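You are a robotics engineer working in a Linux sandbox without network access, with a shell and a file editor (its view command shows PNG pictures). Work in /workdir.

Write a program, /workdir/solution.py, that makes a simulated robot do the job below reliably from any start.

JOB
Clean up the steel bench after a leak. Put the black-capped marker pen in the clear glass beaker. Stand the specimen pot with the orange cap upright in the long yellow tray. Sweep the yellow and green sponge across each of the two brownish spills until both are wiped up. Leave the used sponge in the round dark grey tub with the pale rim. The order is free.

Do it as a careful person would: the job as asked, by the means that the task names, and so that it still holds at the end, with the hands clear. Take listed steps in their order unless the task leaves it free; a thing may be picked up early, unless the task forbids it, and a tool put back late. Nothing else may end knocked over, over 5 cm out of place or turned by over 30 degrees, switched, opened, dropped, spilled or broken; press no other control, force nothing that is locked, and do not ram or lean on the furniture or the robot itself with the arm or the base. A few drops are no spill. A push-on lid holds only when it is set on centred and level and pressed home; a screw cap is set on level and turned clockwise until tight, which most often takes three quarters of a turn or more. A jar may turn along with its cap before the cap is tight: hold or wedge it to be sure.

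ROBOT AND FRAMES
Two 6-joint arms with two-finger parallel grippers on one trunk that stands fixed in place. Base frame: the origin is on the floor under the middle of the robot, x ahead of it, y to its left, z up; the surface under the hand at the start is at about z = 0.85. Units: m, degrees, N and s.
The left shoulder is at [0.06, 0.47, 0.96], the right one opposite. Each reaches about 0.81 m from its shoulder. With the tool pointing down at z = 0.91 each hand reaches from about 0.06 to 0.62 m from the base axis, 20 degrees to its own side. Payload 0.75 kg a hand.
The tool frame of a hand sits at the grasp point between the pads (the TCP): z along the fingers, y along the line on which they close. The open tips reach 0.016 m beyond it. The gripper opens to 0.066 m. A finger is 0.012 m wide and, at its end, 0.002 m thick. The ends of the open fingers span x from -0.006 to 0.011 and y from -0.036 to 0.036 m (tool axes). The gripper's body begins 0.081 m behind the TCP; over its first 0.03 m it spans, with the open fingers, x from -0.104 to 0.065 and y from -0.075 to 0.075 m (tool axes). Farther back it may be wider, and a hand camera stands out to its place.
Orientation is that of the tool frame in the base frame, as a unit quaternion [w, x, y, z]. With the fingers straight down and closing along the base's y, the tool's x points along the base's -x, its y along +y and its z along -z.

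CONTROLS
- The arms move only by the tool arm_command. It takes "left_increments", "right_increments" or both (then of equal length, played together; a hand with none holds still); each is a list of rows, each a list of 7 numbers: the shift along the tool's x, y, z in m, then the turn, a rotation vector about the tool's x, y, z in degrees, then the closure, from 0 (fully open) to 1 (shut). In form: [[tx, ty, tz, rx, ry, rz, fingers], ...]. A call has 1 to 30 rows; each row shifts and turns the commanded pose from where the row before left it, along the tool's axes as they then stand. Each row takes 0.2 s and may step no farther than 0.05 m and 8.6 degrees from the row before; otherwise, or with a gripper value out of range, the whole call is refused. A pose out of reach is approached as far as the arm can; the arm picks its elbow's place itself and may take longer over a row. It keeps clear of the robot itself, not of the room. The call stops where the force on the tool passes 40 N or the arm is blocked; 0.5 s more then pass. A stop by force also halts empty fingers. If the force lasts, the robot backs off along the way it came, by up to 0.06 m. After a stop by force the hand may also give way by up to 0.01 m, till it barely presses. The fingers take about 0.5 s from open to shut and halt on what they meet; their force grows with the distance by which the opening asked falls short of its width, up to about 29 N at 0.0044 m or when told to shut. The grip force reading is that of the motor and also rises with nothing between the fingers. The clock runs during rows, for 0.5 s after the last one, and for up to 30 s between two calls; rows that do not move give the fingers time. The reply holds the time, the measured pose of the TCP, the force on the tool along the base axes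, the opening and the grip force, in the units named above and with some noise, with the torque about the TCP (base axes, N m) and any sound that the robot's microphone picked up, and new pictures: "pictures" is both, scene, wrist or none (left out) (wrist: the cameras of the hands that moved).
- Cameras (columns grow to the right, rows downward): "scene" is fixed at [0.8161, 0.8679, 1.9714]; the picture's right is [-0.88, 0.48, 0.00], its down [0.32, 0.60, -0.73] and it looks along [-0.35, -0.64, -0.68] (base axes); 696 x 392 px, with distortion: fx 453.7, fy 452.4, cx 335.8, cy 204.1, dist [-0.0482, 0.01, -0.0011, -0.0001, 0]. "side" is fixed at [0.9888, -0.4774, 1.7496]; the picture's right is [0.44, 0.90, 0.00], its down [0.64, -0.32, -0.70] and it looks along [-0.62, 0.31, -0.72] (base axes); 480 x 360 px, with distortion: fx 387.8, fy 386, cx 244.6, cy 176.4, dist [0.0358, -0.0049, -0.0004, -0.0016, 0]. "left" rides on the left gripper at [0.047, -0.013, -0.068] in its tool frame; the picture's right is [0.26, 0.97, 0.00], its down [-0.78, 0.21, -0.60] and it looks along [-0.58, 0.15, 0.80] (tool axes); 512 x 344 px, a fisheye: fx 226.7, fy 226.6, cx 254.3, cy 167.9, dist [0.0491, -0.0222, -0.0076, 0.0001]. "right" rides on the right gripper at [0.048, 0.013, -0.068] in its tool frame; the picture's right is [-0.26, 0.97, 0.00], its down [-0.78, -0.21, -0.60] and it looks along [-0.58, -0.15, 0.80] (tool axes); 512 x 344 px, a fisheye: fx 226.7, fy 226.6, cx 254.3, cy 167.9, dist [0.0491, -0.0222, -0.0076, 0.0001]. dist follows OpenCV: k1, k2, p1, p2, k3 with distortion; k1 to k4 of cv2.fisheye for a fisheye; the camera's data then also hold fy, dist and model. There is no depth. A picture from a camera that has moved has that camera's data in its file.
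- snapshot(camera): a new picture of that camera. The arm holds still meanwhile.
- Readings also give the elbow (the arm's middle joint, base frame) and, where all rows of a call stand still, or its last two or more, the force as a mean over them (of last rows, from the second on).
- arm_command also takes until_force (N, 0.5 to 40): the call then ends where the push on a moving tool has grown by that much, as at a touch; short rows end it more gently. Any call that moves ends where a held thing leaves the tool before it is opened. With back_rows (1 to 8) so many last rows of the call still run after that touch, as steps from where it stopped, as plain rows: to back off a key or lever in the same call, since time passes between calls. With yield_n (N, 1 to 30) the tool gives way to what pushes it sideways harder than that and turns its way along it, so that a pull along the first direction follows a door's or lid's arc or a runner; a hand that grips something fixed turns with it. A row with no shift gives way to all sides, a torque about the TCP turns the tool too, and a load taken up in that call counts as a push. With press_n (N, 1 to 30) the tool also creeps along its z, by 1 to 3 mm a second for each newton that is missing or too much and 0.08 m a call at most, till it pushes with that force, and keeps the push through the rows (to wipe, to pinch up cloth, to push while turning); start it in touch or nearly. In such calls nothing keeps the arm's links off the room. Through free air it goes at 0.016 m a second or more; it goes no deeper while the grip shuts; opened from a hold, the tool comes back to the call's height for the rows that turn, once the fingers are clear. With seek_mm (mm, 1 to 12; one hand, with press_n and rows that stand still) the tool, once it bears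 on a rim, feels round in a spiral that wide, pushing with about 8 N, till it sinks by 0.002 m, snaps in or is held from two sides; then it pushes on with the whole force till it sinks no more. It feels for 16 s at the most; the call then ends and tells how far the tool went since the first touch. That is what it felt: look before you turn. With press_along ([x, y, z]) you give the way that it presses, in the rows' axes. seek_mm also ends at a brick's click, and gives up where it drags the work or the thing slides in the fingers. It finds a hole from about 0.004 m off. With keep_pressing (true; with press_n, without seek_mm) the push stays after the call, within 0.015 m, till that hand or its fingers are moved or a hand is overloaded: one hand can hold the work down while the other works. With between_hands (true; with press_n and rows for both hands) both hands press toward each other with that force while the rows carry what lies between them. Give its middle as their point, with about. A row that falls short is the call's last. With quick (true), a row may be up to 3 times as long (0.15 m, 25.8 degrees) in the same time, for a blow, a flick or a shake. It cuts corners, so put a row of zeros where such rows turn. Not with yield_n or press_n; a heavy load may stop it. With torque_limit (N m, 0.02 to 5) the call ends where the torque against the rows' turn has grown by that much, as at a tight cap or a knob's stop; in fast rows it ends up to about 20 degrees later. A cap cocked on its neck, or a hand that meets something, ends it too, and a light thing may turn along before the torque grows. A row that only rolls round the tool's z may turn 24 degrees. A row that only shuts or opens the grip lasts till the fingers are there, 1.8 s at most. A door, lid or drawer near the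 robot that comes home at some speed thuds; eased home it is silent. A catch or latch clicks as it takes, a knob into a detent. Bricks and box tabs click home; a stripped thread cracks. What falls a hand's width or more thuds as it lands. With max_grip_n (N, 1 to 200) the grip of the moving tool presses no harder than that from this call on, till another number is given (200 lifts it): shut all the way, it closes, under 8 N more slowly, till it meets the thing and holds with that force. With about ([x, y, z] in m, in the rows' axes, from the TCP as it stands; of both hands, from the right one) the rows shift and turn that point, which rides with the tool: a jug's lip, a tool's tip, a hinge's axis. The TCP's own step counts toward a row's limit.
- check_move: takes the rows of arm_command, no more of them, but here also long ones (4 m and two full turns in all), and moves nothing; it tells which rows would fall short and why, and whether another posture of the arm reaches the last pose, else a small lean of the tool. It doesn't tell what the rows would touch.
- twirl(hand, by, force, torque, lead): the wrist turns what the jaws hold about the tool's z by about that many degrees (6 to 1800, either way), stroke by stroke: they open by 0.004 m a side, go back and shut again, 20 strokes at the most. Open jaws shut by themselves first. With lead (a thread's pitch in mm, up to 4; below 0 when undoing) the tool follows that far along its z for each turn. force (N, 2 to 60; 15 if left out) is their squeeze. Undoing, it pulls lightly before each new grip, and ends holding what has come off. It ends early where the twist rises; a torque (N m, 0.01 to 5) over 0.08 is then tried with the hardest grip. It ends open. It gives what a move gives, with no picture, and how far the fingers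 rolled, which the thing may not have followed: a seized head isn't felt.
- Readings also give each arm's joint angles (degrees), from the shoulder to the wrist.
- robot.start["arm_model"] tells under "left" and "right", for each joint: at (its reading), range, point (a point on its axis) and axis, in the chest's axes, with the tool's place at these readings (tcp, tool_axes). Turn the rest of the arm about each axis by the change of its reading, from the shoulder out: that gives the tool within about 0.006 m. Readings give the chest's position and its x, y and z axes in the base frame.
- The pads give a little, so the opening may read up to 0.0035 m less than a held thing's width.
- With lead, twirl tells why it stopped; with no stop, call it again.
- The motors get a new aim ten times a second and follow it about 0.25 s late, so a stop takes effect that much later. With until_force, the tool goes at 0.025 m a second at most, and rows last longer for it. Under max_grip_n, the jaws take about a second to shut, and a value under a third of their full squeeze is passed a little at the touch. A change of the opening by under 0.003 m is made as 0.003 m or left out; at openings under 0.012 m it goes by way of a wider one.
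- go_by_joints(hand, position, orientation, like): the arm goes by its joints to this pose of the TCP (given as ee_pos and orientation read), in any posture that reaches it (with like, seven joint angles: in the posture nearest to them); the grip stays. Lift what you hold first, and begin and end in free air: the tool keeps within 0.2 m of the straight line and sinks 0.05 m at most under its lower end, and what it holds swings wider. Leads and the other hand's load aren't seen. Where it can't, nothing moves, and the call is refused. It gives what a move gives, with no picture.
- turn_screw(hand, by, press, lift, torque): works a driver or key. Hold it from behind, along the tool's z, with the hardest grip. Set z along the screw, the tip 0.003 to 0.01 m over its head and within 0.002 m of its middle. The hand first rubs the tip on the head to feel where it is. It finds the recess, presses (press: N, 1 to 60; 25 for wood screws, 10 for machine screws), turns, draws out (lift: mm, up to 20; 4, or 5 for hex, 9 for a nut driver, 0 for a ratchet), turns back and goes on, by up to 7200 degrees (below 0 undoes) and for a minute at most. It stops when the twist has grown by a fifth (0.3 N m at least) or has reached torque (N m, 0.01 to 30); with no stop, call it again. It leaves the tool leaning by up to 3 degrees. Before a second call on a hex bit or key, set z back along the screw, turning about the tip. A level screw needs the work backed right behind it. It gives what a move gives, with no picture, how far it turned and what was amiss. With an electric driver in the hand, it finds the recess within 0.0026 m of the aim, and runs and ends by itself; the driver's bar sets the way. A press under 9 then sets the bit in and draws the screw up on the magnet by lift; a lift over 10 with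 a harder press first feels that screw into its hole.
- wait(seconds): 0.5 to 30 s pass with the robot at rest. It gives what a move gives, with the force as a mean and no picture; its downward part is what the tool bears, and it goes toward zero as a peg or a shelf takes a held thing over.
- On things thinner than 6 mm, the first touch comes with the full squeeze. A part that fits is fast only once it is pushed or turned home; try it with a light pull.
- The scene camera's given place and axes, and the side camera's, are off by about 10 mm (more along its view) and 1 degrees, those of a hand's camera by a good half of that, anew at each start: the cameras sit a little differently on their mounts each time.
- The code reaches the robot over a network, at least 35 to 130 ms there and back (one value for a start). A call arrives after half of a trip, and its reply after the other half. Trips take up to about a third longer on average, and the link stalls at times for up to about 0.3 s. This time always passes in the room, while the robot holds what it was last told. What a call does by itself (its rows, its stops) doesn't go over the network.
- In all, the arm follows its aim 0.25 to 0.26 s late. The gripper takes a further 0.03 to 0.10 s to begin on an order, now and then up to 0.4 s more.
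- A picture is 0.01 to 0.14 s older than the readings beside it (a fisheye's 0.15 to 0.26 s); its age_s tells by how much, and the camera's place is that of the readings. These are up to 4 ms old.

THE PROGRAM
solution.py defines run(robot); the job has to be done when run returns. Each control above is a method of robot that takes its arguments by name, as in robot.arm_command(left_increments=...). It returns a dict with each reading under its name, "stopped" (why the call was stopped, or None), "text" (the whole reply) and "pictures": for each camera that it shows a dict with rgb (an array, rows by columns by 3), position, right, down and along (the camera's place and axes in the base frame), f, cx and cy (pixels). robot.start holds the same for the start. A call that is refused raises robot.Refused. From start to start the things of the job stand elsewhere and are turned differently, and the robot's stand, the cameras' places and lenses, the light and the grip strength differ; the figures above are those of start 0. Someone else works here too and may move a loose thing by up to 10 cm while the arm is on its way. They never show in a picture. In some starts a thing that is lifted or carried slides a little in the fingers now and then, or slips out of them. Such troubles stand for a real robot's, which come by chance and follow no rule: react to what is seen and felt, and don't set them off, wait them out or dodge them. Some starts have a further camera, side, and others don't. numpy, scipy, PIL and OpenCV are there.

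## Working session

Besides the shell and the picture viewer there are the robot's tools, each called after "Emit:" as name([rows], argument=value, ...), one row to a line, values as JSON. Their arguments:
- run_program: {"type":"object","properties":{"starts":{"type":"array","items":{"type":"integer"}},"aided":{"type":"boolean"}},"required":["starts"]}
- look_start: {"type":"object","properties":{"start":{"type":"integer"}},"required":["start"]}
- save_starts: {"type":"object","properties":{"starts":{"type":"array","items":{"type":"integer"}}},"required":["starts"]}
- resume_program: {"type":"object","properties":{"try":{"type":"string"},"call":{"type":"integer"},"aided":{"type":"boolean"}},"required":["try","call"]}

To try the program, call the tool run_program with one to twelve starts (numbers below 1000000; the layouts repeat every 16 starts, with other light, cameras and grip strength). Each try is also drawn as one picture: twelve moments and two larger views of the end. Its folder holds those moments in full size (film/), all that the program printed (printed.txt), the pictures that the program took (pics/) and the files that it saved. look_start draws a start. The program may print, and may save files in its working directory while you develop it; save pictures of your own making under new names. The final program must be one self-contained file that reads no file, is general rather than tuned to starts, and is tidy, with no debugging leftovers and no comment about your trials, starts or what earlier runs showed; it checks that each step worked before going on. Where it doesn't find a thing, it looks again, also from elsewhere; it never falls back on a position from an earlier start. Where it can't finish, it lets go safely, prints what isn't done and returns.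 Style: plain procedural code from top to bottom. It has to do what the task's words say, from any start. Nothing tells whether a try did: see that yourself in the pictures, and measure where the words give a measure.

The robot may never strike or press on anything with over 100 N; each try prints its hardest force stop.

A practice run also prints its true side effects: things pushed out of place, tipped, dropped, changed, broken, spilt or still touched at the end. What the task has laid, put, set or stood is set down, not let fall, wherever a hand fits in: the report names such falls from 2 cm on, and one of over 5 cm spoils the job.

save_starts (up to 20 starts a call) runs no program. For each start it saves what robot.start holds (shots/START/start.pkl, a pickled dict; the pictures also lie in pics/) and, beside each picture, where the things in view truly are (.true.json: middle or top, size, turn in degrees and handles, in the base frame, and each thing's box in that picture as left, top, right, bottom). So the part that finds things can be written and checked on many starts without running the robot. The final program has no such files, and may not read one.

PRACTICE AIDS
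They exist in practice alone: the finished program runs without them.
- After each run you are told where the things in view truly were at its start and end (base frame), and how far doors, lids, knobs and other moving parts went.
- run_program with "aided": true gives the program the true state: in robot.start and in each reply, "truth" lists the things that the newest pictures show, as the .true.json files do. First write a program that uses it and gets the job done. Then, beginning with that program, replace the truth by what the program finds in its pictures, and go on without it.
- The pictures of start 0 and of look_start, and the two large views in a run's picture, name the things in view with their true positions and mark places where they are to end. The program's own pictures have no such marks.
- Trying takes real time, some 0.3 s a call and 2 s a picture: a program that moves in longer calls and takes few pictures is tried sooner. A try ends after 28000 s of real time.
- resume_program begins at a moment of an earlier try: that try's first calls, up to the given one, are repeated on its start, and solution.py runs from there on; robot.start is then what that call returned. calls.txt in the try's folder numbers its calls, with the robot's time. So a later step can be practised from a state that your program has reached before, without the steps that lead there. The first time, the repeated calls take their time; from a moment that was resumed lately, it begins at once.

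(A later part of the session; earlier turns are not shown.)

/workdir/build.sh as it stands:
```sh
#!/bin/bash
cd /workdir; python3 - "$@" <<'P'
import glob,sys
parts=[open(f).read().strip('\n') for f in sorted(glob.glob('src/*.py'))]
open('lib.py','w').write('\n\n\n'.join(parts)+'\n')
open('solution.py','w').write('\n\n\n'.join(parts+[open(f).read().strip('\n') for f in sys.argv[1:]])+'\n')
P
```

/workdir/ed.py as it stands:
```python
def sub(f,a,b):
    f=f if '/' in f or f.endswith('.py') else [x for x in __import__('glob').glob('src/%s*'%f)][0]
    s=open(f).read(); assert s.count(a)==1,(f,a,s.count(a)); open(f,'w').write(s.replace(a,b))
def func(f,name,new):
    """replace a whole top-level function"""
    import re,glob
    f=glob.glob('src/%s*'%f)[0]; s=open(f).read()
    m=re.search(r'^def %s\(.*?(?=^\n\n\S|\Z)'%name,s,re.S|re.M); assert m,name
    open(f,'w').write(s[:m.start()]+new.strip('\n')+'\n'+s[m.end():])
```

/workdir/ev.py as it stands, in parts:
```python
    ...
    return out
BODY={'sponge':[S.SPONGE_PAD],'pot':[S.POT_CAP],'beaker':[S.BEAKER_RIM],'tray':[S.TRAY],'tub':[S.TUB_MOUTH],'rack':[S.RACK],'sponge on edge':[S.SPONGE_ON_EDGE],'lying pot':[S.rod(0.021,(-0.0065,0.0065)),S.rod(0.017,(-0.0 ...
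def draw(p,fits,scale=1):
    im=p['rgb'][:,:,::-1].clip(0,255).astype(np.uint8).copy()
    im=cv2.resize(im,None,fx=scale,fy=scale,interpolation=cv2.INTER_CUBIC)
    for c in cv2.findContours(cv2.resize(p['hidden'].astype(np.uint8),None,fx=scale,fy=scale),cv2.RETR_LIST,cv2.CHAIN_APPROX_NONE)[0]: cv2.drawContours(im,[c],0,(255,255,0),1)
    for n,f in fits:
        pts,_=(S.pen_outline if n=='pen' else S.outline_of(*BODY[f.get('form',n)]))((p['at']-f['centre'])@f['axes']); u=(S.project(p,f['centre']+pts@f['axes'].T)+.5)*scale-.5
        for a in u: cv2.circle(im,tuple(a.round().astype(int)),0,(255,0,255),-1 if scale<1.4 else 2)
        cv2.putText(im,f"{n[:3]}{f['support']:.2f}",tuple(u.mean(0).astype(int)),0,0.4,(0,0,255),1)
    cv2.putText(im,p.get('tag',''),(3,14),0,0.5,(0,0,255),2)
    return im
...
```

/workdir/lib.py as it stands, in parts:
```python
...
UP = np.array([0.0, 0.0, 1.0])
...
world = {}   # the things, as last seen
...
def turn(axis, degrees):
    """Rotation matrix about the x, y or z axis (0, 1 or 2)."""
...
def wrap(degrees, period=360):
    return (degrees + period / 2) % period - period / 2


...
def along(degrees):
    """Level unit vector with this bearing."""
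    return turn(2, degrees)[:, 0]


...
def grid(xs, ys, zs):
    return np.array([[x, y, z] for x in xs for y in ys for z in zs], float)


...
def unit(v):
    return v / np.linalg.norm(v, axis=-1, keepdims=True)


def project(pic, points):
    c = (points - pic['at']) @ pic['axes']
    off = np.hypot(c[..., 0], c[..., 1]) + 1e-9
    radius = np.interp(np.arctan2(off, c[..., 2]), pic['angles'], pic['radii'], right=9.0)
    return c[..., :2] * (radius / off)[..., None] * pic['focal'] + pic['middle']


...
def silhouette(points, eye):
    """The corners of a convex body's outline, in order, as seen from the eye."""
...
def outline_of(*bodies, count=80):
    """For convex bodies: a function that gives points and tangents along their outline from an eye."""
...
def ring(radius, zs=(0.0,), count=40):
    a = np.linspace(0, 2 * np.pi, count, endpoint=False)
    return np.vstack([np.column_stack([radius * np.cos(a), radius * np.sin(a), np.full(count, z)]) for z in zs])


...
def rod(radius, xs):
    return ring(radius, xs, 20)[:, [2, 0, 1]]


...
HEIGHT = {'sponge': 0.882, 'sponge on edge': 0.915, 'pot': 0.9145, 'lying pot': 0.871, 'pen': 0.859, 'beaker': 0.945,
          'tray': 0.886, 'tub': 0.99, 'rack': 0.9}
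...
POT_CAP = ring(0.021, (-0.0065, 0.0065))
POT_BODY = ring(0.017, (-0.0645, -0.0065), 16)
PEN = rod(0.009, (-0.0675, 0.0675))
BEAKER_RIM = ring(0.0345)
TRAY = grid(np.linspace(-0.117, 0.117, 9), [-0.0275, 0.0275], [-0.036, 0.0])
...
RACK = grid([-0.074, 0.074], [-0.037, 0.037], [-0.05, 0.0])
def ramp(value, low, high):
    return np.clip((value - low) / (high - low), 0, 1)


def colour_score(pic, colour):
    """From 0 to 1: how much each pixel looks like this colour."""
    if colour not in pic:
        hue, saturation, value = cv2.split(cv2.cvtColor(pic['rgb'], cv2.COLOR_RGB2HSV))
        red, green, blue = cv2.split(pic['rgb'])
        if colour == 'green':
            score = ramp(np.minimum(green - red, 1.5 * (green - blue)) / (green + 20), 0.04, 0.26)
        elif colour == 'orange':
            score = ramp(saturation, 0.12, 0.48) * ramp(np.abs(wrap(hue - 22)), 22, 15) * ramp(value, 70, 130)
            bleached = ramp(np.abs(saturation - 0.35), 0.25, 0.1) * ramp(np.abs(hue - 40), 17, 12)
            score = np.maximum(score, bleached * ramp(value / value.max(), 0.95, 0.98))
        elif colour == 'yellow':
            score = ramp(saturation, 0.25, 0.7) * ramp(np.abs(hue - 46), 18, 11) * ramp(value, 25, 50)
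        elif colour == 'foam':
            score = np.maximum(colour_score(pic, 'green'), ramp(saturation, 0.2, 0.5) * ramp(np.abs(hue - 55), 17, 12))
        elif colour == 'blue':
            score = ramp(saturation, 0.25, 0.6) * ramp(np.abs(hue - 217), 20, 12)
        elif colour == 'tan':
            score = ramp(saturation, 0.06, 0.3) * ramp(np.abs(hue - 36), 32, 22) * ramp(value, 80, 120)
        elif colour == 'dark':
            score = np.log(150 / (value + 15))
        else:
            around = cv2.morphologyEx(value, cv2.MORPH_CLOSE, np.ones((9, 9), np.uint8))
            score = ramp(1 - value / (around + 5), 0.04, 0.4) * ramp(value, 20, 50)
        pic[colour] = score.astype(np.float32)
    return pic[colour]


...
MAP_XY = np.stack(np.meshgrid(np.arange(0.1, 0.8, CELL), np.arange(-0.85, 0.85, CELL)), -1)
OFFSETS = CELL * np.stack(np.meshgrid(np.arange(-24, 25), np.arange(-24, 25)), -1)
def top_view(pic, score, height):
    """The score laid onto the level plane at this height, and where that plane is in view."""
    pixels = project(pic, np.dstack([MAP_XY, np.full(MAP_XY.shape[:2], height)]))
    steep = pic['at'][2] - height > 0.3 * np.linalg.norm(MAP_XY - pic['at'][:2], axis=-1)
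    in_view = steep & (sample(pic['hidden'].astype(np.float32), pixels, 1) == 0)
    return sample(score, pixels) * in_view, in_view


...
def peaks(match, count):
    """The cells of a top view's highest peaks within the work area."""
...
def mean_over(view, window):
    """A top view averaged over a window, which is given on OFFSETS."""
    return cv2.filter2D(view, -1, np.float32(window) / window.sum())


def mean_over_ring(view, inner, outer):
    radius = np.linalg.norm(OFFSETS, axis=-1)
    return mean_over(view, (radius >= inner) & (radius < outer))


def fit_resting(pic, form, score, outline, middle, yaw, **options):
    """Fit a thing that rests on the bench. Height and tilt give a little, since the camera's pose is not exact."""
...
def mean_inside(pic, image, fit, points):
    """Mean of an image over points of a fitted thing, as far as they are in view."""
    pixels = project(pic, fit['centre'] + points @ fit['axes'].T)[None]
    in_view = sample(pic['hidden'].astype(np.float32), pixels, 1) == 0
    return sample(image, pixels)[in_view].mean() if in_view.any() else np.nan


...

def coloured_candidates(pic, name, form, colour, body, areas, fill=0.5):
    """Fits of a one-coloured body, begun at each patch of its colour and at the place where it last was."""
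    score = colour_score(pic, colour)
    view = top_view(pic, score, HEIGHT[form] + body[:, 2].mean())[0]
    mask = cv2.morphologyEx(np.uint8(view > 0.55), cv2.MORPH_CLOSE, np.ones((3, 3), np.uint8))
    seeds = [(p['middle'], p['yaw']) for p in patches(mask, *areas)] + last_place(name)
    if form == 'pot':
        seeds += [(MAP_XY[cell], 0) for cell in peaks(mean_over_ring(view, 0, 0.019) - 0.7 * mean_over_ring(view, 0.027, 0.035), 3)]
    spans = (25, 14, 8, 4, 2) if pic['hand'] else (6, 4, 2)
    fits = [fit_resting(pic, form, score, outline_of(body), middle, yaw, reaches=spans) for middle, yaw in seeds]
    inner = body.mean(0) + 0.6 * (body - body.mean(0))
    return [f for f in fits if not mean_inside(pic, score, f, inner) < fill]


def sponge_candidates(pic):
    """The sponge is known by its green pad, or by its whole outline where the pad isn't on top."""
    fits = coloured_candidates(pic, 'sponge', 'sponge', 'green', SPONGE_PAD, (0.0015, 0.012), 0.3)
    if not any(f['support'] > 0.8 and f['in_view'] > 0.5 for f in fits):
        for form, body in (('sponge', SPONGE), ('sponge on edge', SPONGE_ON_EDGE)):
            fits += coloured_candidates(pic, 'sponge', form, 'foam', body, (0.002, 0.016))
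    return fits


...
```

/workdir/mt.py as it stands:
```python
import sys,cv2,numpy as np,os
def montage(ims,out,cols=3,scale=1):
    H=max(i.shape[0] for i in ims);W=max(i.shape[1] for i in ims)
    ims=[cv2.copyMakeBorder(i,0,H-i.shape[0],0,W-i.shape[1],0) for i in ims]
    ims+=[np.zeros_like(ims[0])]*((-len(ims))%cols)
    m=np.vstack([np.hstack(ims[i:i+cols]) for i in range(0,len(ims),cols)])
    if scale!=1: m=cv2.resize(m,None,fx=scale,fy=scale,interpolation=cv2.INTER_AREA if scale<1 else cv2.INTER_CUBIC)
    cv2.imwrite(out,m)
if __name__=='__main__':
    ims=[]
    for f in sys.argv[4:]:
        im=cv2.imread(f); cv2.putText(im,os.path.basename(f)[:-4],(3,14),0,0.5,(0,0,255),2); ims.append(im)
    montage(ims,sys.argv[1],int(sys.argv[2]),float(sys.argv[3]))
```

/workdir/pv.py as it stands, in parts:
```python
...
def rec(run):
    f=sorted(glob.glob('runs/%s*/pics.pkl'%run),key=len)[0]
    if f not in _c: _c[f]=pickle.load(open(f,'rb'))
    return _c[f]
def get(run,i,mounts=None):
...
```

Emit:
run_program(starts=[1,11,5], aided=true)

```text
start 1: the program ran to its end; ended at 63 s after 56 calls; force stops 0; side effects: reject tipped; reject was dropped, not set down; sponge was laid on the spill, not wiped over it; picture: runs/024_start1/film.png
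truly, at the start (base frame, m): marker pen middle [0.489, 0.152, 0.859], turned -51.0 degrees; lab beaker middle [0.542, 0.328, 0.897], turned 5.0 degrees; specimen pot middle [0.355, -0.08, 0.884], turned 90.0 degrees; drip tray top [0.424, 0.465, 0.854], turned 25.0 degrees; sponge middle [0.38, 0.169, 0.866]; waste tub middle [0.44, -0.464, 0.92], turned 62.0 degrees; pot cap middle [0.355, -0.08, 0.915], turned 90.0 degrees; tube cap middle [0.617, 0.202, 0.948], turned -99.0 degrees; tube cap middle [0.617, 0.238, 0.948], turned -110.0 degrees; wire loop middle [0.631, -0.422, 0.96], turned 90.0 degrees; wire loop middle [0.631, -0.378, 0.96], turned 90.0 degrees; tube cap middle [0.653, 0.166, 0.948], turned -66.0 degrees; sample tube middle [0.617, 0.202, 0.903], turned -99.0 degrees; tube cap middle [0.653, 0.238, 0.948], turned -77.0 degrees; sample tube middle [0.617, 0.238, 0.903], turned -110.0 degrees; tube cap middle [0.653, 0.274, 0.948], turned -88.0 degrees
truly, at the end (base frame, m): marker pen middle [0.489, 0.152, 0.859], turned -51.0 degrees; lab beaker middle [0.542, 0.328, 0.897], turned 5.0 degrees; specimen pot middle [0.447, -0.077, 0.869], turned 89.0 degrees; drip tray top [0.424, 0.465, 0.854], turned 25.0 degrees; sponge middle [0.38, 0.169, 0.866]; waste tub middle [0.44, -0.464, 0.92], turned 62.0 degrees; yellow drip tray middle [0.423, 0.464, 0.871], turned 25.0 degrees; pot cap middle [0.478, -0.077, 0.871], turned 89.0 degrees; wire loop middle [0.631, -0.378, 0.96], turned 90.0 degrees; turntable disc middle [0.64, -0.24, 0.877], turned to 0.0 degrees (shut 0.0, open 360.0); plate turntable middle [0.64, -0.24, 0.86], turned -90.0 degrees; wire loop middle [0.631, -0.422, 0.96], turned 90.0 degrees; petri dish lid middle [0.64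, -0.1, 0.861], turned -90.0 degrees; blood agar dish middle [0.64, -0.1, 0.857], turned -90.0 degrees; loop stand middle [0.625, -0.4, 0.872], turned -90.0 degrees; white tube rack middle [0.635, 0.41, 0.875], turned -90.0 degrees
truly, parts that move: turntable disc turns from 0 (shut) to 360 (open) degrees: 0 at the start, 0 to 0 on the way, 0 at the end; incubator switch turns from 0 (shut) to 90 (open) degrees: 0 at the start, 0 to 0 on the way, 0 at the end
0 [('specimen pot', [0.447, -0.077, 0.869], 89.0, 87), ('pot cap', [0.478, -0.077, 0.871], 89.0, 87)]
[('specimen pot', [0.447, -0.077, 0.869], 89.0, 87), ('pot cap', [0.478, -0.077, 0.871], 89.0, 87)]

start 11: the program ran to its end; ended at 121 s after 97 calls; force stops 0; side effects: reject tipped; sponge was laid on the spill, not wiped over it; picture: runs/024_start11/film.png
truly, at the start (base frame, m): marker pen middle [0.38, 0.13, 0.859], turned -88.0 degrees; lab beaker middle [0.384, 0.421, 0.897], turned -174.0 degrees; specimen pot middle [0.255, -0.08, 0.884], turned 90.0 degrees; drip tray top [0.286, 0.41, 0.854], turned 88.0 degrees; sponge middle [0.242, 0.053, 0.866]; waste tub middle [0.336, -0.535, 0.92], turned 47.0 degrees; tube cap middle [0.517, 0.202, 0.948], turned -99.0 degrees; wire loop middle [0.531, -0.422, 0.96], turned 90.0 degrees; tube cap middle [0.517, 0.238, 0.948], turned -110.0 degrees; wire loop middle [0.531, -0.378, 0.96], turned 90.0 degrees; tube cap middle [0.553, 0.166, 0.948], turned -66.0 degrees; tube cap middle [0.553, 0.238, 0.948], turned -77.0 degrees; tube cap middle [0.553, 0.274, 0.948], turned -88.0 degrees; incubator switch middle [0.6, -0.65, 1.111], turned to 0.0 degrees (shut 0.0, open 90.0); sample tube middle [0.517, 0.202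, 0.903], turned -99.0 degrees; sample tube middle [0.517, 0.238, 0.903], turned -110.0 degrees
truly, at the end (base frame, m): marker pen middle [0.38, 0.13, 0.859], turned -88.0 degrees; lab beaker middle [0.384, 0.421, 0.897], turned -174.0 degrees; specimen pot middle [0.333, -0.014, 0.869], turned 0.0 degrees; drip tray top [0.286, 0.41, 0.854], turned 88.0 degrees; sponge middle [0.242, 0.053, 0.866]; waste tub middle [0.336, -0.535, 0.92], turned 47.0 degrees; wire loop middle [0.531, -0.378, 0.96], turned 90.0 degrees; yellow drip tray middle [0.286, 0.409, 0.871], turned 88.0 degrees; turntable disc middle [0.54, -0.24, 0.877], turned to 0.0 degrees (shut 0.0, open 360.0); pot cap middle [0.333, -0.045, 0.871], turned 0.0 degrees; plate turntable middle [0.54, -0.24, 0.86], turned -90.0 degrees; wire loop middle [0.531, -0.422, 0.96], turned 90.0 degrees; petri dish lid middle [0.54, -0.1, 0.861], turned -90.0 degrees; blood agar dish middle [0.54, -0.1, 0.857], turned -90.0 degrees; loop stand middle [0.525, -0.4, 0.872], turned -90.0 degrees; white tube rack middle [0.535, 0.41, 0.875], turned -90.0 degrees
truly, parts that move: incubator switch turns from 0 (shut) to 90 (open) degrees: 0 at the start, 0 to 0 on the way, 0 at the end; turntable disc turns from 0 (shut) to 360 (open) degrees: 0 at the start, 0 to 0 on the way, 0 at the end
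0 [('specimen pot', [0.289, -0.082, 0.884], 90.0, 0), ('pot cap', [0.289, -0.082, 0.915], 90.0, 0)]
40 [('specimen pot', [0.333, -0.014, 0.869], 0.0, 87), ('pot cap', [0.333, -0.045, 0.871], 0.0, 87)]
[('specimen pot', [0.333, -0.014, 0.869], 0.0, 87), ('pot cap', [0.333, -0.045, 0.871], 0.0, 87)]

start 5: the program ran to its end; ended at 121 s after 98 calls; force stops 0; side effects: reject tipped; sponge was laid on the spill, not wiped over it; picture: runs/024_start5/film.png
truly, at the start (base frame, m): marker pen middle [0.442, 0.175, 0.859], turned 114.0 degrees; lab beaker middle [0.42, 0.335, 0.897], turned -84.0 degrees; specimen pot middle [0.255, -0.08, 0.884], turned 90.0 degrees; drip tray top [0.297, 0.407, 0.854], turned 95.0 degrees; sponge middle [0.304, 0.155, 0.866]; waste tub middle [0.335, -0.471, 0.92], turned -58.0 degrees; wire loop middle [0.531, -0.422, 0.96], turned 90.0 degrees; wire loop middle [0.531, -0.378, 0.96], turned 90.0 degrees; pot cap middle [0.255, -0.08, 0.915], turned 90.0 degrees; tube cap middle [0.517, 0.202, 0.948], turned -99.0 degrees; incubator switch middle [0.6, -0.65, 1.111], turned to 0.0 degrees (shut 0.0, open 90.0); tube cap middle [0.517, 0.238, 0.948], turned -110.0 degrees; loop stand middle [0.525, -0.4, 0.872], turned -90.0 degrees; tube cap middle [0.553, 0.166, 0.948], turned -66.0 degrees; sample tube middle [0.517, 0.202, 0.903], turned -99.0 degrees; tube cap middle [0.553, 0.238, 0.948], turned -77.0 degrees
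truly, at the end (base frame, m): marker pen middle [0.442, 0.175, 0.859], turned 114.0 degrees; lab beaker middle [0.42, 0.335, 0.897], turned -84.0 degrees; specimen pot middle [0.295, -0.021, 0.869], turned 19.0 degrees; drip tray top [0.297, 0.407, 0.854], turned 95.0 degrees; sponge middle [0.304, 0.155, 0.866]; waste tub middle [0.335, -0.471, 0.92], turned -58.0 degrees; yellow drip tray middle [0.297, 0.406, 0.871], turned 95.0 degrees; wire loop middle [0.531, -0.378, 0.96], turned 90.0 degrees; turntable disc middle [0.54, -0.24, 0.877], turned to 0.0 degrees (shut 0.0, open 360.0); pot cap middle [0.297, -0.051, 0.871], turned 19.0 degrees; plate turntable middle [0.54, -0.24, 0.86], turned -90.0 degrees; wire loop middle [0.531, -0.422, 0.96], turned 90.0 degrees; petri dish lid middle [0.54, -0.1, 0.861], turned -90.0 degrees; blood agar dish middle [0.54, -0.1, 0.857], turned -90.0 degrees; white tube rack middle [0.535, 0.41, 0.875], turned -90.0 degrees; loop stand middle [0.525, -0.4, 0.872], turned -90.0 degrees
truly, parts that move: incubator switch turns from 0 (shut) to 90 (open) degrees: 0 at the start, 0 to 0 on the way, 0 at the end; turntable disc turns from 0 (shut) to 360 (open) degrees: 0 at the start, 0 to 0 on the way, 0 at the end; incubator door turns from 0 (shut) to 110 (open) degrees: 0 at the start, 0 to 0 on the way, 0 at the end
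0 [('specimen pot', [0.29, -0.083, 0.884], 91.0, 0), ('pot cap', [0.29, -0.083, 0.915], 91.0, 0)]
40 [('specimen pot', [0.295, -0.021, 0.869], 19.0, 87), ('pot cap', [0.297, -0.051, 0.871], 19.0, 87)]
[('specimen pot', [0.295, -0.021, 0.869], 19.0, 87), ('pot cap', [0.297, -0.051, 0.871], 19.0, 87)]
```

```bash
cd /workdir; for s in 1 5 11; do grep -c " pic " runs/024_start$s/log.txt; done; python3 pv.py plain c5 x0.78 024_start1 5 6 7 8 10 024_start5 8 9 10 12 14 024_start11 8 9 11 13 15
```

```text
15
25
25
```

View /workdir/v/a.png

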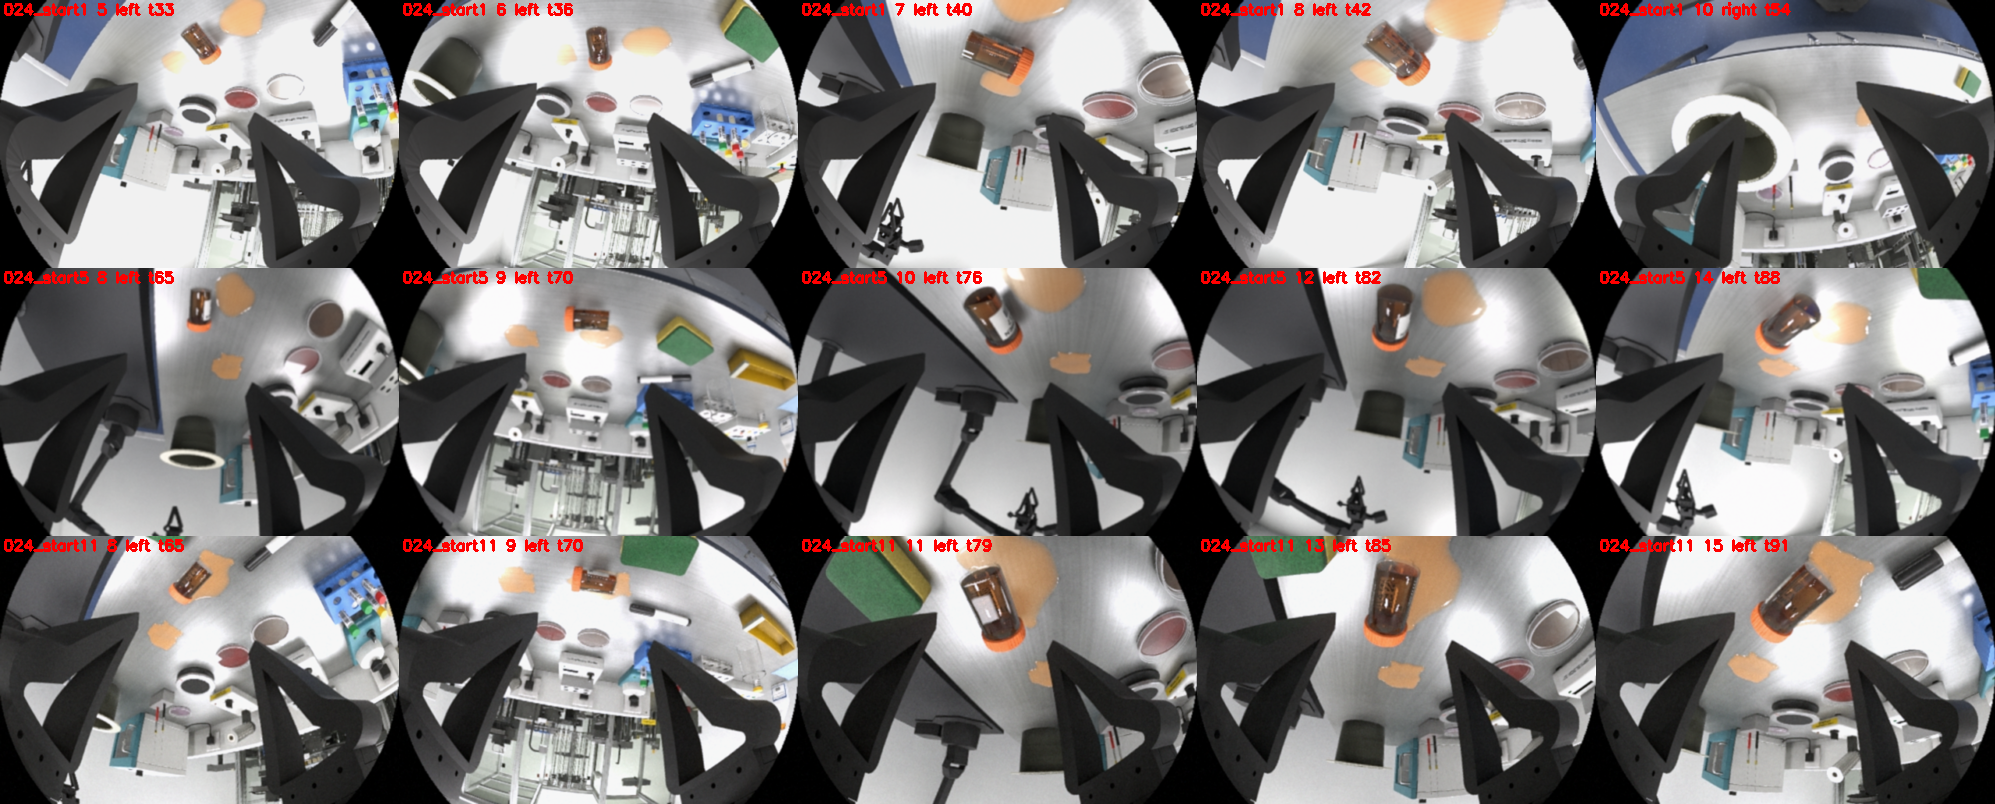

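```bash
cd /workdir; python3 - <<'E'
from ed import *
func('50','covered','''def meet(body, eye, rays):
    """Which of the rays from the eye meet a convex body."""
    corners = silhouette(body, eye) - eye
    return (rays @ np.cross(corners, np.roll(corners, -1, 0)).astype(np.float32).T > 0).all(-1)


def covered(pic, points, margin=2):
    """The pixels that a convex body covers."""
    inside = meet((points - pic['at']) @ pic['axes'], np.zeros(3), pic['rays'])
    return cv2.dilate(np.uint8(inside), np.ones((2 * margin + 1,) * 2, np.uint8)) > 0
''')
func('50','outline_of','''def outline_of(*bodies):
    """For convex bodies: a function that gives points and tangents along their joint outline from an eye."""
    def outline(eye):
        all_points, all_tangents = [], []
        for body in bodies:
            corners = silhouette(body, eye)
            sides = np.roll(corners, -1, 0) - corners
            rays = unit(corners - eye)
            ends = np.r_[0, np.cumsum(np.linalg.norm(np.roll(rays, -1, 0) - rays, axis=1) + 1e-9)]
            at = np.interp((np.arange(80) + 0.5) / 80 * ends[-1], ends, np.arange(len(ends)))
            i = at.astype(int)
            points = corners[i] + (at - i)[:, None] * sides[i]
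            bare = np.all([~meet(other, eye, points - eye) | (other is body) for other in bodies], 0)
            all_points.append(points[bare])
            all_tangents.append(unit(sides[i])[bare])
        return np.vstack(all_points), np.vstack(all_tangents)
    return outline
''')
sub('60',"POT_BODY = ring(0.017, (-0.0645, -0.0065), 16)\n","LYING_CAP, LYING_BODY = rod(0.021, (-0.0065, 0.0065)), rod(0.017, (0.0065, 0.0645)) - 0.002 * UP\n")
sub('60',"""        elif colour == 'dark':
""","""        elif colour == 'amber':
            score = np.log(150 / (blue + 15))
        elif colour == 'dark':
""")
sub('60',"""def sponge_candidates(pic):""",'''def pot_candidates(pic):
    """The pot is known by its orange cap. If it has fallen over, its amber body lies beside that."""
    fits = coloured_candidates(pic, 'pot', 'pot', 'orange', POT_CAP, (0.0006, 0.006))
    if any(f['support'] > 0.93 and f['in_view'] > 0.8 for f in fits):
        return fits
    orange, amber = colour_score(pic, 'orange'), colour_score(pic, 'amber')
    caps = top_view(pic, orange * np.clip(amber, 0, 1) * (pic['rgb'][..., 0] > 150), HEIGHT['lying pot'])[0]
    inner = grid([0.02, 0.035, 0.05], [-0.01, 0.0, 0.01], [0.0])
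    for cell in peaks(mean_over_ring(caps, 0, 0.014), 3):
        middle = np.r_[MAP_XY[cell], HEIGHT['lying pot']]
        darkness = [mean_inside(pic, amber, {'centre': middle, 'axes': turn(2, yaw)}, inner) for yaw in range(0, 360, 15)]
        fit = fit_resting(pic, 'lying pot', amber, outline_of(LYING_CAP, LYING_BODY), middle,
                          15 * np.nan_to_num(darkness, nan=-9).argmax(), contrast=0.15,
                          reaches=(20, 12, 7, 4, 2) if pic['hand'] else (5, 3, 2))
        if mean_inside(pic, orange, fit, 0.85 * LYING_CAP) > 0.5 and mean_inside(pic, amber, fit, inner) > 0.3:
            fits.append(fit)
    return fits


def sponge_candidates(pic):''')
func('60','candidates','''def tray_candidates(pic):
    return coloured_candidates(pic, 'tray', 'tray', 'yellow', TRAY, (0.006, 0.05), 0.2)


def rack_candidates(pic):
    return coloured_candidates(pic, 'rack', 'rack', 'blue', RACK, (0.005, 0.035))


def candidates(pic, name):
    return {'pot': pot_candidates, 'sponge': sponge_candidates, 'pen': pen_candidates, 'beaker': beaker_candidates,
            'tub': tub_candidates, 'tray': tray_candidates, 'rack': rack_candidates}[name](pic)
''')
E
sed -i "s/'lying pot':\[S.rod(0.021,(-0.0065,0.0065)),S.rod(0.017,(-0.0645,-0.0065))\]/'lying pot':[S.LYING_CAP,S.LYING_BODY]/" ev.py
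./build.sh debug.py; cat > t16.py <<'E'
import numpy as np,lib as S
from pv import get,rec
from ev import draw
from mt import montage
TR={'024_start1':(5,[0.478,-0.077],180),'024_start11':(8,[0.333,-0.045],90),'024_start5':(8,[0.297,-0.051],94)}
ims=[]
for run,(i0,xy,yaw) in TR.items():
    for i in range(i0,len(rec(run))):
        p=get(run,i); S.world.pop('pot')
        fs=[f for f in S.candidates(p,'pot') if f['support']>0.45]
        print(run[9:],i,p['tag'].split()[2],' | '.join('%s %s %.0f s%.2f v%.2f'%(f['form'],((f['centre']-np.r_[xy,S.HEIGHT[f['form']]])*1e3).round().astype(int).tolist(),S.wrap(f['yaw']-yaw),f['support'],f['in_view']) for f in fs))
        if i in (i0,i0+1,i0+3,i0+5): ims.append(draw(p,[('pot',f) for f in fs]))
montage(ims,'v/a.png',4,1)
E
python3 t16.py
```

```text
1 5 left pot [-61, 106, 19] -41 s0.79 v0.88 | pot [-61, 105, 18] 178 s0.73 v0.88 | lying pot [12, -11, -14] -5 s0.99 v1.00 | lying pot [12, -11, -14] -5 s0.99 v1.00
1 6 left pot [-62, 88, -7] -84 s0.61 v1.00 | pot [-25, 7, -9] -61 s0.60 v1.00 | pot [-63, 88, -6] -179 s0.60 v1.00 | pot [-29, 9, -5] -159 s0.62 v1.00 | lying pot [11, -6, -3] -5 s1.00 v1.00 | lying pot [11, -6, -3] -5 s1.00 v1.00 | lying pot [11, -6, -3] -5 s1.00 v1.00
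1 7 left pot [-27, 54, 7] -32 s0.47 v1.00 | pot [-36, 121, 0] -176 s0.50 v0.33 | lying pot [1, -8, -9] -5 s0.71 v1.00 | lying pot [1, -8, -9] -5 s0.72 v1.00 | lying pot [1, -8, -9] -5 s0.73 v1.00
1 8 left pot [-66, 103, -6] -167 s0.52 v0.55 | lying pot [5, -10, -6] -7 s0.74 v1.00 | lying pot [41, -57, -37] -74 s0.48 v1.00
1 9 left lying pot [4, -7, 2] -5 s0.90 v1.00 | lying pot [4, -7, 2] -5 s0.90 v1.00 | lying pot [80, -28, -42] -18 s0.52 v1.00
1 10 right pot [-29, -145, -6] 171 s0.73 v0.56 | pot [-27, -142, -9] 154 s0.98 v0.53 | pot [-30, -144, -4] -161 s1.00 v0.54
1 11 right pot [-70, 31, 26] -44 s0.62 v1.00 | pot [-48, -100, 22] -94 s0.75 v1.00 | pot [-70, 30, 25] -177 s0.66 v1.00 | pot [-47, -100, 21] 178 s0.75 v1.00 | pot [-19, -17, -9] 148 s0.57 v1.00 | lying pot [18, -9, -12] -2 s1.00 v1.00 | lying pot [18, -9, -12] -2 s1.00 v1.00
1 12 right pot [-40, -112, 32] -89 s0.69 v1.00 | pot [-55, 13, 25] -121 s0.78 v1.00 | pot [-17, -24, -7] 176 s0.59 v0.99 | pot [-40, -112, 32] 180 s0.71 v1.00 | pot [-55, 14, 24] 180 s0.78 v1.00 | pot [-18, -24, -6] 157 s0.58 v0.97
1 13 scene pot [-15, -44, 1] -81 s0.59 v1.00 | pot [-44, 127, 1] -44 s0.57 v1.00 | pot [-43, 128, 1] -180 s0.59 v1.00 | pot [-37, 112, 1] -180 s0.46 v1.00 | pot [-15, -44, 1] -180 s0.59 v1.00 | lying pot [3, -18, -1] 4 s0.87 v1.00
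1 14 side pot [5, 66, 1] -42 s0.56 v1.00 | pot [19, -17, 0] 24 s0.96 v1.00 | pot [19, -17, 0] 152 s0.94 v1.00 | pot [5, 65, 1] -180 s0.55 v1.00
11 8 left pot [3, -34, 43] 0 s0.68 v1.00 | pot [3, -33, 43] -90 s0.66 v1.00 | lying pot [-6, 65, -1] -176 s0.52 v1.00 | lying pot [-6, 66, 1] -177 s0.50 v1.00
11 9 left pot [-28, -85, 10] 22 s0.70 v1.00 | pot [-26, -86, 8] -116 s0.69 v1.00 | pot [-45, 53, 2] -60 s0.53 v1.00 | lying pot [7, -4, -13] 2 s0.83 v1.00
11 10 left pot [58, -28, -16] 18 s0.70 v0.79 | pot [58, -16, -10] -108 s0.71 v0.79
11 11 left pot [29, 76, -5] -79 s0.48 v0.86 | pot [44, -10, 1] -80 s0.53 v0.42
11 12 left pot [33, -30, -18] -23 s0.81 v1.00 | pot [36, -44, -25] -101 s0.79 v1.00 | pot [21, 22, -1] -92 s0.47 v1.00
11 13 left pot [33, -53, -19] -14 s0.74 v1.00 | pot [32, -51, -18] -94 s0.79 v1.00 | lying pot [-1, -22, -13] 0 s0.64 v1.00
11 14 left pot [13, -50, -23] 1 s0.71 v1.00 | pot [13, -50, -23] -99 s0.75 v1.00
11 15 left pot [13, -51, -14] -10 s0.68 v1.00 | pot [12, -47, -12] -96 s0.64 v1.00 | lying pot [3, -7, -3] 4 s0.78 v1.00 | lying pot [2, -6, -2] 4 s0.76 v1.00
11 16 left pot [-29, -34, 1] -1 s0.65 v0.60 | pot [-41, -17, 12] -82 s0.57 v0.64 | lying pot [3, -5, -4] 3 s0.70 v1.00 | lying pot [3, -5, -5] 3 s0.67 v1.00
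11 17 left lying pot [6, -6, -6] 4 s0.73 v1.00 | lying pot [8, -8, -8] 4 s0.75 v1.00 | lying pot [-2, 64, -4] -173 s0.50 v1.00
11 18 left pot [-31, -72, -13] -1 s0.47 v1.00 | lying pot [4, -2, -7] 4 s0.78 v1.00
11 19 left lying pot [9, -3, -9] 5 s0.72 v1.00 | lying pot [9, -3, -9] 4 s0.73 v1.00 | lying pot [-4, 69, -5] -170 s0.49 v1.00
11 20 right pot [-11, 19, -7] -10 s0.99 v1.00 | pot [-12, 17, -4] -123 s0.99 v1.00 | pot [0, -145, 45] -93 s0.60 v0.84
11 21 right pot [4, -104, 21] 1 s0.53 v1.00 | pot [-21, 5, 1] -20 s0.49 v0.93 | lying pot [-14, 30, -2] 1 s0.83 v1.00 | lying pot [-13, 31, -3] 1 s0.84 v1.00
11 22 right pot [28, -120, 16] 2 s0.48 v0.86 | pot [28, -120, 16] -86 s0.53 v0.85
11 23 scene pot [55, 28, 0] -30 s0.62 v1.00 | pot [69, -118, 0] -1 s0.49 v1.00 | pot [404, 733, 0] 143 s0.70 v1.00 | pot [12, -3, 0] -128 s0.76 v1.00 | pot [55, 28, 1] -90 s0.65 v1.00 | pot [55, 30, 0] -99 s0.69 v1.00 | lying pot [-6, 25, -1] 2 s0.84 v1.00 | lying pot [19, 67, 0] 149 s0.51 v1.00 | lying pot [44, 68, 0] 89 s0.50 v1.00
11 24 side pot [-24, 466, 0] -36 s0.46 v1.00 | pot [-22, 526, 0] -60 s0.59 v1.00 | pot [13, 24, 0] -136 s0.81 v1.00 | pot [-24, 467, 0] -57 s0.46 v1.00 | lying pot [1, 14, -1] 1 s0.99 v1.00 | lying pot [1, 14, -1] 1 s0.98 v1.00
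5 8 left pot [64, -23, 31] -7 s0.69 v1.00 | pot [64, -23, 30] -91 s0.69 v1.00 | pot [63, -21, 32] -91 s0.71 v1.00
5 9 left pot [11, -82, 11] -3 s0.72 v1.00 | pot [13, -83, 9] -95 s0.68 v1.00 | pot [-17, 50, 1] -95 s0.46 v1.00 | pot [13, -83, 9] -101 s0.72 v1.00 | lying pot [15, -10, -4] 4 s0.92 v1.00 | lying pot [15, -10, -4] 4 s0.92 v1.00
5 10 left 
5 11 left 
5 12 left pot [54, -19, -25] -14 s0.71 v1.00 | pot [56, -24, -27] -105 s0.80 v1.00
5 13 left pot [53, -37, -20] -13 s0.59 v0.80 | pot [53, -37, -19] -81 s0.62 v0.80
5 14 left pot [38, -51, -28] 3 s0.81 v1.00 | pot [38, -52, -29] -75 s0.76 v1.00
5 15 left pot [45, -54, -24] -7 s0.76 v1.00 | pot [45, -54, -24] -94 s0.72 v1.00
5 16 left lying pot [8, -18, -4] 4 s0.78 v1.00 | lying pot [8, -17, -3] 4 s0.79 v1.00 | lying pot [4, 35, -4] 179 s0.52 v1.00
5 17 left lying pot [4, -9, -1] -0 s0.88 v1.00 | lying pot [4, -9, -2] -0 s0.95 v1.00
5 18 left pot [17, -90, -20] -13 s0.78 v1.00 | pot [20, -93, -22] -118 s0.61 v1.00 | lying pot [7, -11, 1] 2 s0.70 v1.00
5 19 left lying pot [7, -7, -2] 2 s0.85 v1.00 | lying pot [7, -7, -1] 2 s0.82 v1.00
5 20 right pot [12, -36, -14] -31 s0.94 v1.00 | pot [56, -163, 17] -11 s0.77 v0.54 | pot [11, -36, -14] -112 s0.91 v1.00 | pot [57, -162, 16] -92 s0.73 v0.55 | pot [12, -34, -16] -81 s0.91 v1.00
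5 21 right pot [48, 14, 6] 36 s0.76 v0.64 | lying pot [15, 1, -13] -2 s0.78 v1.00
5 22 right pot [61, 1, 10] 49 s0.60 v1.00 | pot [77, -134, 26] -95 s0.54 v1.00 | pot [61, 2, 9] -96 s0.59 v1.00
5 23 scene pot [31, -7, 0] 49 s0.84 v1.00 | pot [32, -6, 0] -62 s0.81 v1.00
5 24 side pot [12, -36, 0] 34 s0.99 v1.00 | pot [450, 675, 0] 40 s1.00 v1.00 | pot [12, -36, 0] -127 s0.99 v1.00 | pot [100, -174, 0] -94 s0.53 v1.00
```

```bash
cd /workdir; python3 - <<'E'
from ed import *
sub('60',"            score = np.log(150 / (blue + 15))\n","            score = np.maximum(ramp(saturation, 0.33, 0.6) * ramp(np.abs(wrap(hue - 18)), 24, 16), ramp(value, 110, 70))\n")
func('60','pot_candidates','''def pot_candidates(pic):
    """The pot is known by its orange cap. If it has fallen over, its amber body lies beside that."""
    fits = coloured_candidates(pic, 'pot', 'pot', 'orange', POT_CAP, (0.0006, 0.006))
    if any(f['support'] > 0.93 and f['in_view'] > 0.8 for f in fits):
        return fits
    amber = colour_score(pic, 'amber')
    vivid = amber * np.float32(ramp(pic['rgb'][..., 0], 110, 170))
    caps, bodies = (top_view(pic, score, HEIGHT['lying pot'])[0] for score in (vivid, amber - vivid))
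    beside = [(np.abs(OFFSETS @ turn(2, yaw)[:2, :2] - [0.03, 0]) < [0.018, 0.014]).all(-1) for yaw in range(0, 360, 20)]
    beside = np.array([mean_over(bodies, window) for window in beside])
    outline, spans = outline_of(LYING_CAP, LYING_BODY), (20, 12, 7, 4, 2) if pic['hand'] else (5, 3, 2)
    for cell in peaks(mean_over_ring(caps, 0, 0.016) * beside.max(0), 2):
        for change in (0, -25, 25):
            yaw = 20 * beside[:, cell[0], cell[1]].argmax() + change
            fit = fit_resting(pic, 'lying pot', amber, outline, MAP_XY[cell], yaw, reaches=spans)
            if mean_inside(pic, vivid, fit, 0.9 * LYING_CAP) > max(0.3, 1.5 * mean_inside(pic, vivid, fit, 0.8 * LYING_BODY[20:])):
                fits.append(fit)
    return fits
''')
E
./build.sh debug.py; sed -i "s/if f\['support'\]>0.45\]/if f['support']>(0.45 if f['form']!='pot' else 0.85)]/" t16.py; python3 t16.py | cut -c1-200
```

```text
1 5 left lying pot [29, -24, -39] -5 s0.52 v1.00 | lying pot [28, -23, -38] -5 s0.52 v1.00 | lying pot [30, -25, -40] -5 s0.57 v1.00
1 6 left lying pot [16, -8, -7] -6 s0.72 v1.00 | lying pot [17, -9, -9] -12 s0.59 v1.00 | lying pot [16, -8, -8] -13 s0.54 v1.00 | lying pot [18, -9, -10] -9 s0.62 v1.00 | lying pot [17, -8, -8] -7 s0
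1 7 left lying pot [-1, -21, -15] -28 s0.52 v1.00 | lying pot [1, -8, -9] -5 s0.62 v1.00 | lying pot [8, -40, -26] -11 s0.69 v1.00 | lying pot [1, -8, -9] -5 s0.63 v1.00
1 8 left lying pot [0, -6, -2] -4 s0.52 v1.00 | lying pot [0, -6, -2] -4 s0.52 v1.00
1 9 left lying pot [25, -15, -9] -5 s0.59 v1.00 | lying pot [6, -8, 1] -5 s0.78 v1.00 | lying pot [7, -8, 0] -5 s0.78 v1.00 | lying pot [6, -7, 1] -5 s0.78 v1.00 | lying pot [5, -6, 2] 21 s0.46 v1.00
1 10 right pot [-27, -142, -9] 154 s0.98 v0.53 | pot [-30, -144, -4] -161 s1.00 v0.54
1 11 right 
1 12 right lying pot [17, -2, -20] -3 s0.91 v1.00 | lying pot [17, -2, -21] -3 s0.92 v1.00 | lying pot [17, -2, -21] -3 s0.91 v1.00 | lying pot [18, -2, -22] -3 s0.91 v1.00 | lying pot [18, -2, -23] -
1 13 scene lying pot [2, -19, -1] 1 s0.88 v1.00 | lying pot [2, -19, 0] 0 s0.88 v1.00 | lying pot [2, -19, -1] 1 s0.88 v1.00 | lying pot [3, -19, -1] 1 s0.94 v1.00 | lying pot [2, -19, -1] 1 s0.88 v1.
1 14 side pot [19, -17, 0] 24 s0.96 v1.00 | pot [19, -17, 0] 152 s0.94 v1.00
11 8 left lying pot [1, -14, -15] 3 s0.79 v1.00 | lying pot [1, -14, -14] 3 s0.79 v1.00
11 9 left lying pot [8, -4, -16] 4 s0.77 v1.00 | lying pot [8, -4, -16] 4 s0.78 v1.00 | lying pot [8, -4, -16] 4 s0.79 v1.00 | lying pot [8, -4, -16] 4 s0.79 v1.00 | lying pot [8, -4, -16] 4 s0.76 v1.
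11 10 left lying pot [-1, -7, -1] 3 s0.96 v1.00 | lying pot [0, -7, 0] 3 s0.95 v1.00 | lying pot [-1, -7, 0] 3 s0.96 v1.00 | lying pot [-1, -7, 0] 3 s0.97 v1.00
11 11 left lying pot [-3, -10, -5] 3 s0.75 v1.00 | lying pot [-8, -20, -14] 3 s0.63 v1.00
11 12 left lying pot [2, -2, 2] 4 s0.93 v1.00 | lying pot [2, -6, 1] -15 s0.50 v1.00
11 13 left lying pot [0, -4, 1] 4 s0.64 v1.00
11 14 left 
11 15 left lying pot [2, -6, -1] 3 s0.81 v1.00 | lying pot [-5, 77, 0] -175 s0.53 v1.00 | lying pot [-5, 77, 0] -175 s0.54 v1.00
11 16 left lying pot [9, -10, -12] 3 s0.57 v1.00 | lying pot [8, -10, -11] 3 s0.57 v1.00 | lying pot [9, -10, -12] 4 s0.57 v1.00 | lying pot [9, -10, -12] 4 s0.58 v1.00 | lying pot [9, -10, -12] 4 s0.
11 17 left lying pot [8, -8, -9] 5 s0.75 v1.00 | lying pot [8, -8, -8] 5 s0.75 v1.00 | lying pot [8, -8, -8] 5 s0.75 v1.00 | lying pot [8, -8, -8] 5 s0.75 v1.00
11 18 left lying pot [15, -4, -18] 6 s0.72 v1.00 | lying pot [15, -4, -18] 6 s0.71 v1.00 | lying pot [15, -4, -18] 6 s0.72 v1.00
11 19 left lying pot [8, -4, -8] 5 s0.76 v1.00 | lying pot [9, -3, -9] 5 s0.75 v1.00 | lying pot [4, -4, -9] 5 s0.62 v1.00 | lying pot [2, -3, -2] 1 s0.68 v1.00 | lying pot [-12, 3, 14] 5 s0.62 v1.00
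11 20 right pot [-11, 19, -7] -10 s0.99 v1.00 | pot [-12, 17, -4] -123 s0.99 v1.00
11 21 right lying pot [-13, 31, -3] 1 s0.80 v1.00 | lying pot [-13, 31, -3] 1 s0.82 v1.00 | lying pot [-13, 30, -2] 1 s0.81 v1.00 | lying pot [-13, 31, -3] 1 s0.83 v1.00 | lying pot [-13, 31, -3] 1 s0
11 22 right lying pot [-11, 36, -6] 3 s0.95 v0.54 | lying pot [-11, 36, -6] 3 s0.95 v0.54 | lying pot [-11, 36, -7] 3 s0.95 v0.54 | lying pot [-11, 36, -6] 3 s0.95 v0.54 | lying pot [-11, 36, -7] 3 s0
11 23 scene lying pot [-7, 25, -1] 1 s0.90 v1.00 | lying pot [-8, 23, 0] -24 s0.63 v1.00 | lying pot [-6, 26, 0] 26 s0.71 v1.00 | lying pot [-7, 25, -1] 2 s0.90 v1.00 | lying pot [-7, 23, 0] -24 s0.63
11 24 side 
5 8 left lying pot [8, -9, -20] 3 s0.75 v1.00 | lying pot [8, -9, -20] 3 s0.72 v1.00 | lying pot [8, -9, -20] 3 s0.73 v1.00 | lying pot [10, -14, -28] 15 s0.60 v1.00 | lying pot [8, -10, -22] 3 s0.72 
5 9 left lying pot [16, -11, -5] 3 s0.87 v1.00 | lying pot [16, -11, -5] 3 s0.87 v1.00 | lying pot [16, -11, -5] 3 s0.87 v1.00 | lying pot [15, -11, -4] 2 s0.87 v1.00 | lying pot [16, -11, -4] 2 s0.88
5 10 left lying pot [-1, -3, -12] 1 s0.80 v1.00 | lying pot [0, 3, -9] -12 s0.61 v1.00 | lying pot [-1, -3, -12] 1 s0.81 v1.00
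5 11 left lying pot [1, -5, -8] 3 s0.68 v1.00 | lying pot [-6, -19, -21] -23 s0.52 v1.00 | lying pot [-3, -15, -16] 3 s0.51 v1.00
5 12 left lying pot [0, -7, -8] 2 s0.88 v1.00 | lying pot [-1, -2, -6] -6 s0.62 v1.00
5 13 left lying pot [2, -7, -6] 3 s0.76 v1.00 | lying pot [2, -5, -4] -7 s0.53 v1.00
5 14 left lying pot [0, -12, -2] 1 s0.72 v1.00 | lying pot [0, -12, -2] 0 s0.72 v1.00 | lying pot [0, -12, -2] 0 s0.72 v1.00 | lying pot [0, -12, -2] 0 s0.72 v1.00
5 15 left lying pot [6, -22, -15] 1 s0.67 v1.00
5 16 left lying pot [12, -21, -6] 3 s0.74 v1.00 | lying pot [11, -21, -6] 3 s0.70 v1.00 | lying pot [12, -21, -6] 3 s0.68 v1.00 | lying pot [12, -21, -6] 3 s0.68 v1.00 | lying pot [11, -21, -6] 2 s0.7
5 17 left lying pot [5, -9, -2] -0 s0.97 v1.00 | lying pot [5, -9, -2] -0 s0.97 v1.00 | lying pot [4, -9, -1] -0 s0.97 v1.00 | lying pot [5, -9, -2] 0 s0.91 v1.00 | lying pot [4, -9, -2] -0 s0.97 v1.0
5 18 left lying pot [12, -13, -3] 0 s0.60 v1.00 | lying pot [11, -13, -3] 0 s0.61 v1.00 | lying pot [7, -12, 1] 0 s0.66 v1.00 | lying pot [11, -13, -3] 0 s0.63 v1.00 | lying pot [12, -13, -3] -0 s0.59
5 19 left lying pot [6, -8, -1] -0 s0.91 v1.00 | lying pot [6, -8, 0] -0 s0.88 v1.00 | lying pot [6, -8, 0] -0 s0.89 v1.00 | lying pot [5, -9, 0] -4 s0.56 v1.00 | lying pot [6, -8, 0] -0 s0.89 v1.00
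5 20 right pot [12, -36, -14] -31 s0.94 v1.00 | pot [11, -36, -14] -112 s0.91 v1.00 | pot [12, -34, -16] -81 s0.91 v1.00
5 21 right lying pot [15, 1, -10] -2 s0.77 v1.00 | lying pot [15, 1, -10] -2 s0.77 v1.00 | lying pot [15, 1, -9] -2 s0.76 v1.00 | lying pot [14, 0, -8] -2 s0.76 v1.00 | lying pot [15, 1, -9] -2 s0.76 
5 22 right 
5 23 scene lying pot [7, -6, -1] -5 s0.69 v1.00 | lying pot [7, -5, -1] 1 s0.71 v1.00
5 24 side pot [12, -36, 0] 34 s0.99 v1.00 | pot [450, 675, 0] 40 s1.00 v1.00 | pot [12, -36, 0] -127 s0.99 v1.00
```

```bash
cd /workdir; cat > t17.py <<'E'
import numpy as np,lib as S,cv2
from pv import get,rec
from ev import draw
from mt import montage
TR={'024_start1':([5,7,8],[0.478,-0.077],180),'024_start11':([8,11,14,16],[0.333,-0.045],90),'024_start5':([8,11,15],[0.297,-0.051],94)}
ims=[];sc=[]
for run,(idx,xy,yaw) in TR.items():
    for i in idx:
        p=get(run,i); S.world.pop('pot')
        fs=sorted([f for f in S.candidates(p,'pot') if f['form']!='pot'],key=lambda f:-f['support'])[:1]
        u=S.project(p,np.r_[xy,0.871]+0.03*S.along(yaw)).astype(int); x0=max(u[0]-65,0); y0=max(u[1]-65,0)
        ims.append(draw(p,[('pot',f) for f in fs],3)[3*y0:3*y0+390,3*x0:3*x0+390])
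        s=S.colour_score(p,'amber')[y0:y0+130,x0:x0+130]; sc.append(cv2.cvtColor(cv2.resize(np.uint8(np.clip(s,0,1)*255),(390,390)),cv2.COLOR_GRAY2BGR))
montage(ims[:5]+sc[:5]+ims[5:]+sc[5:],'v/a.png',5,0.8)
E
python3 t17.py
```

```text
(no output)
```

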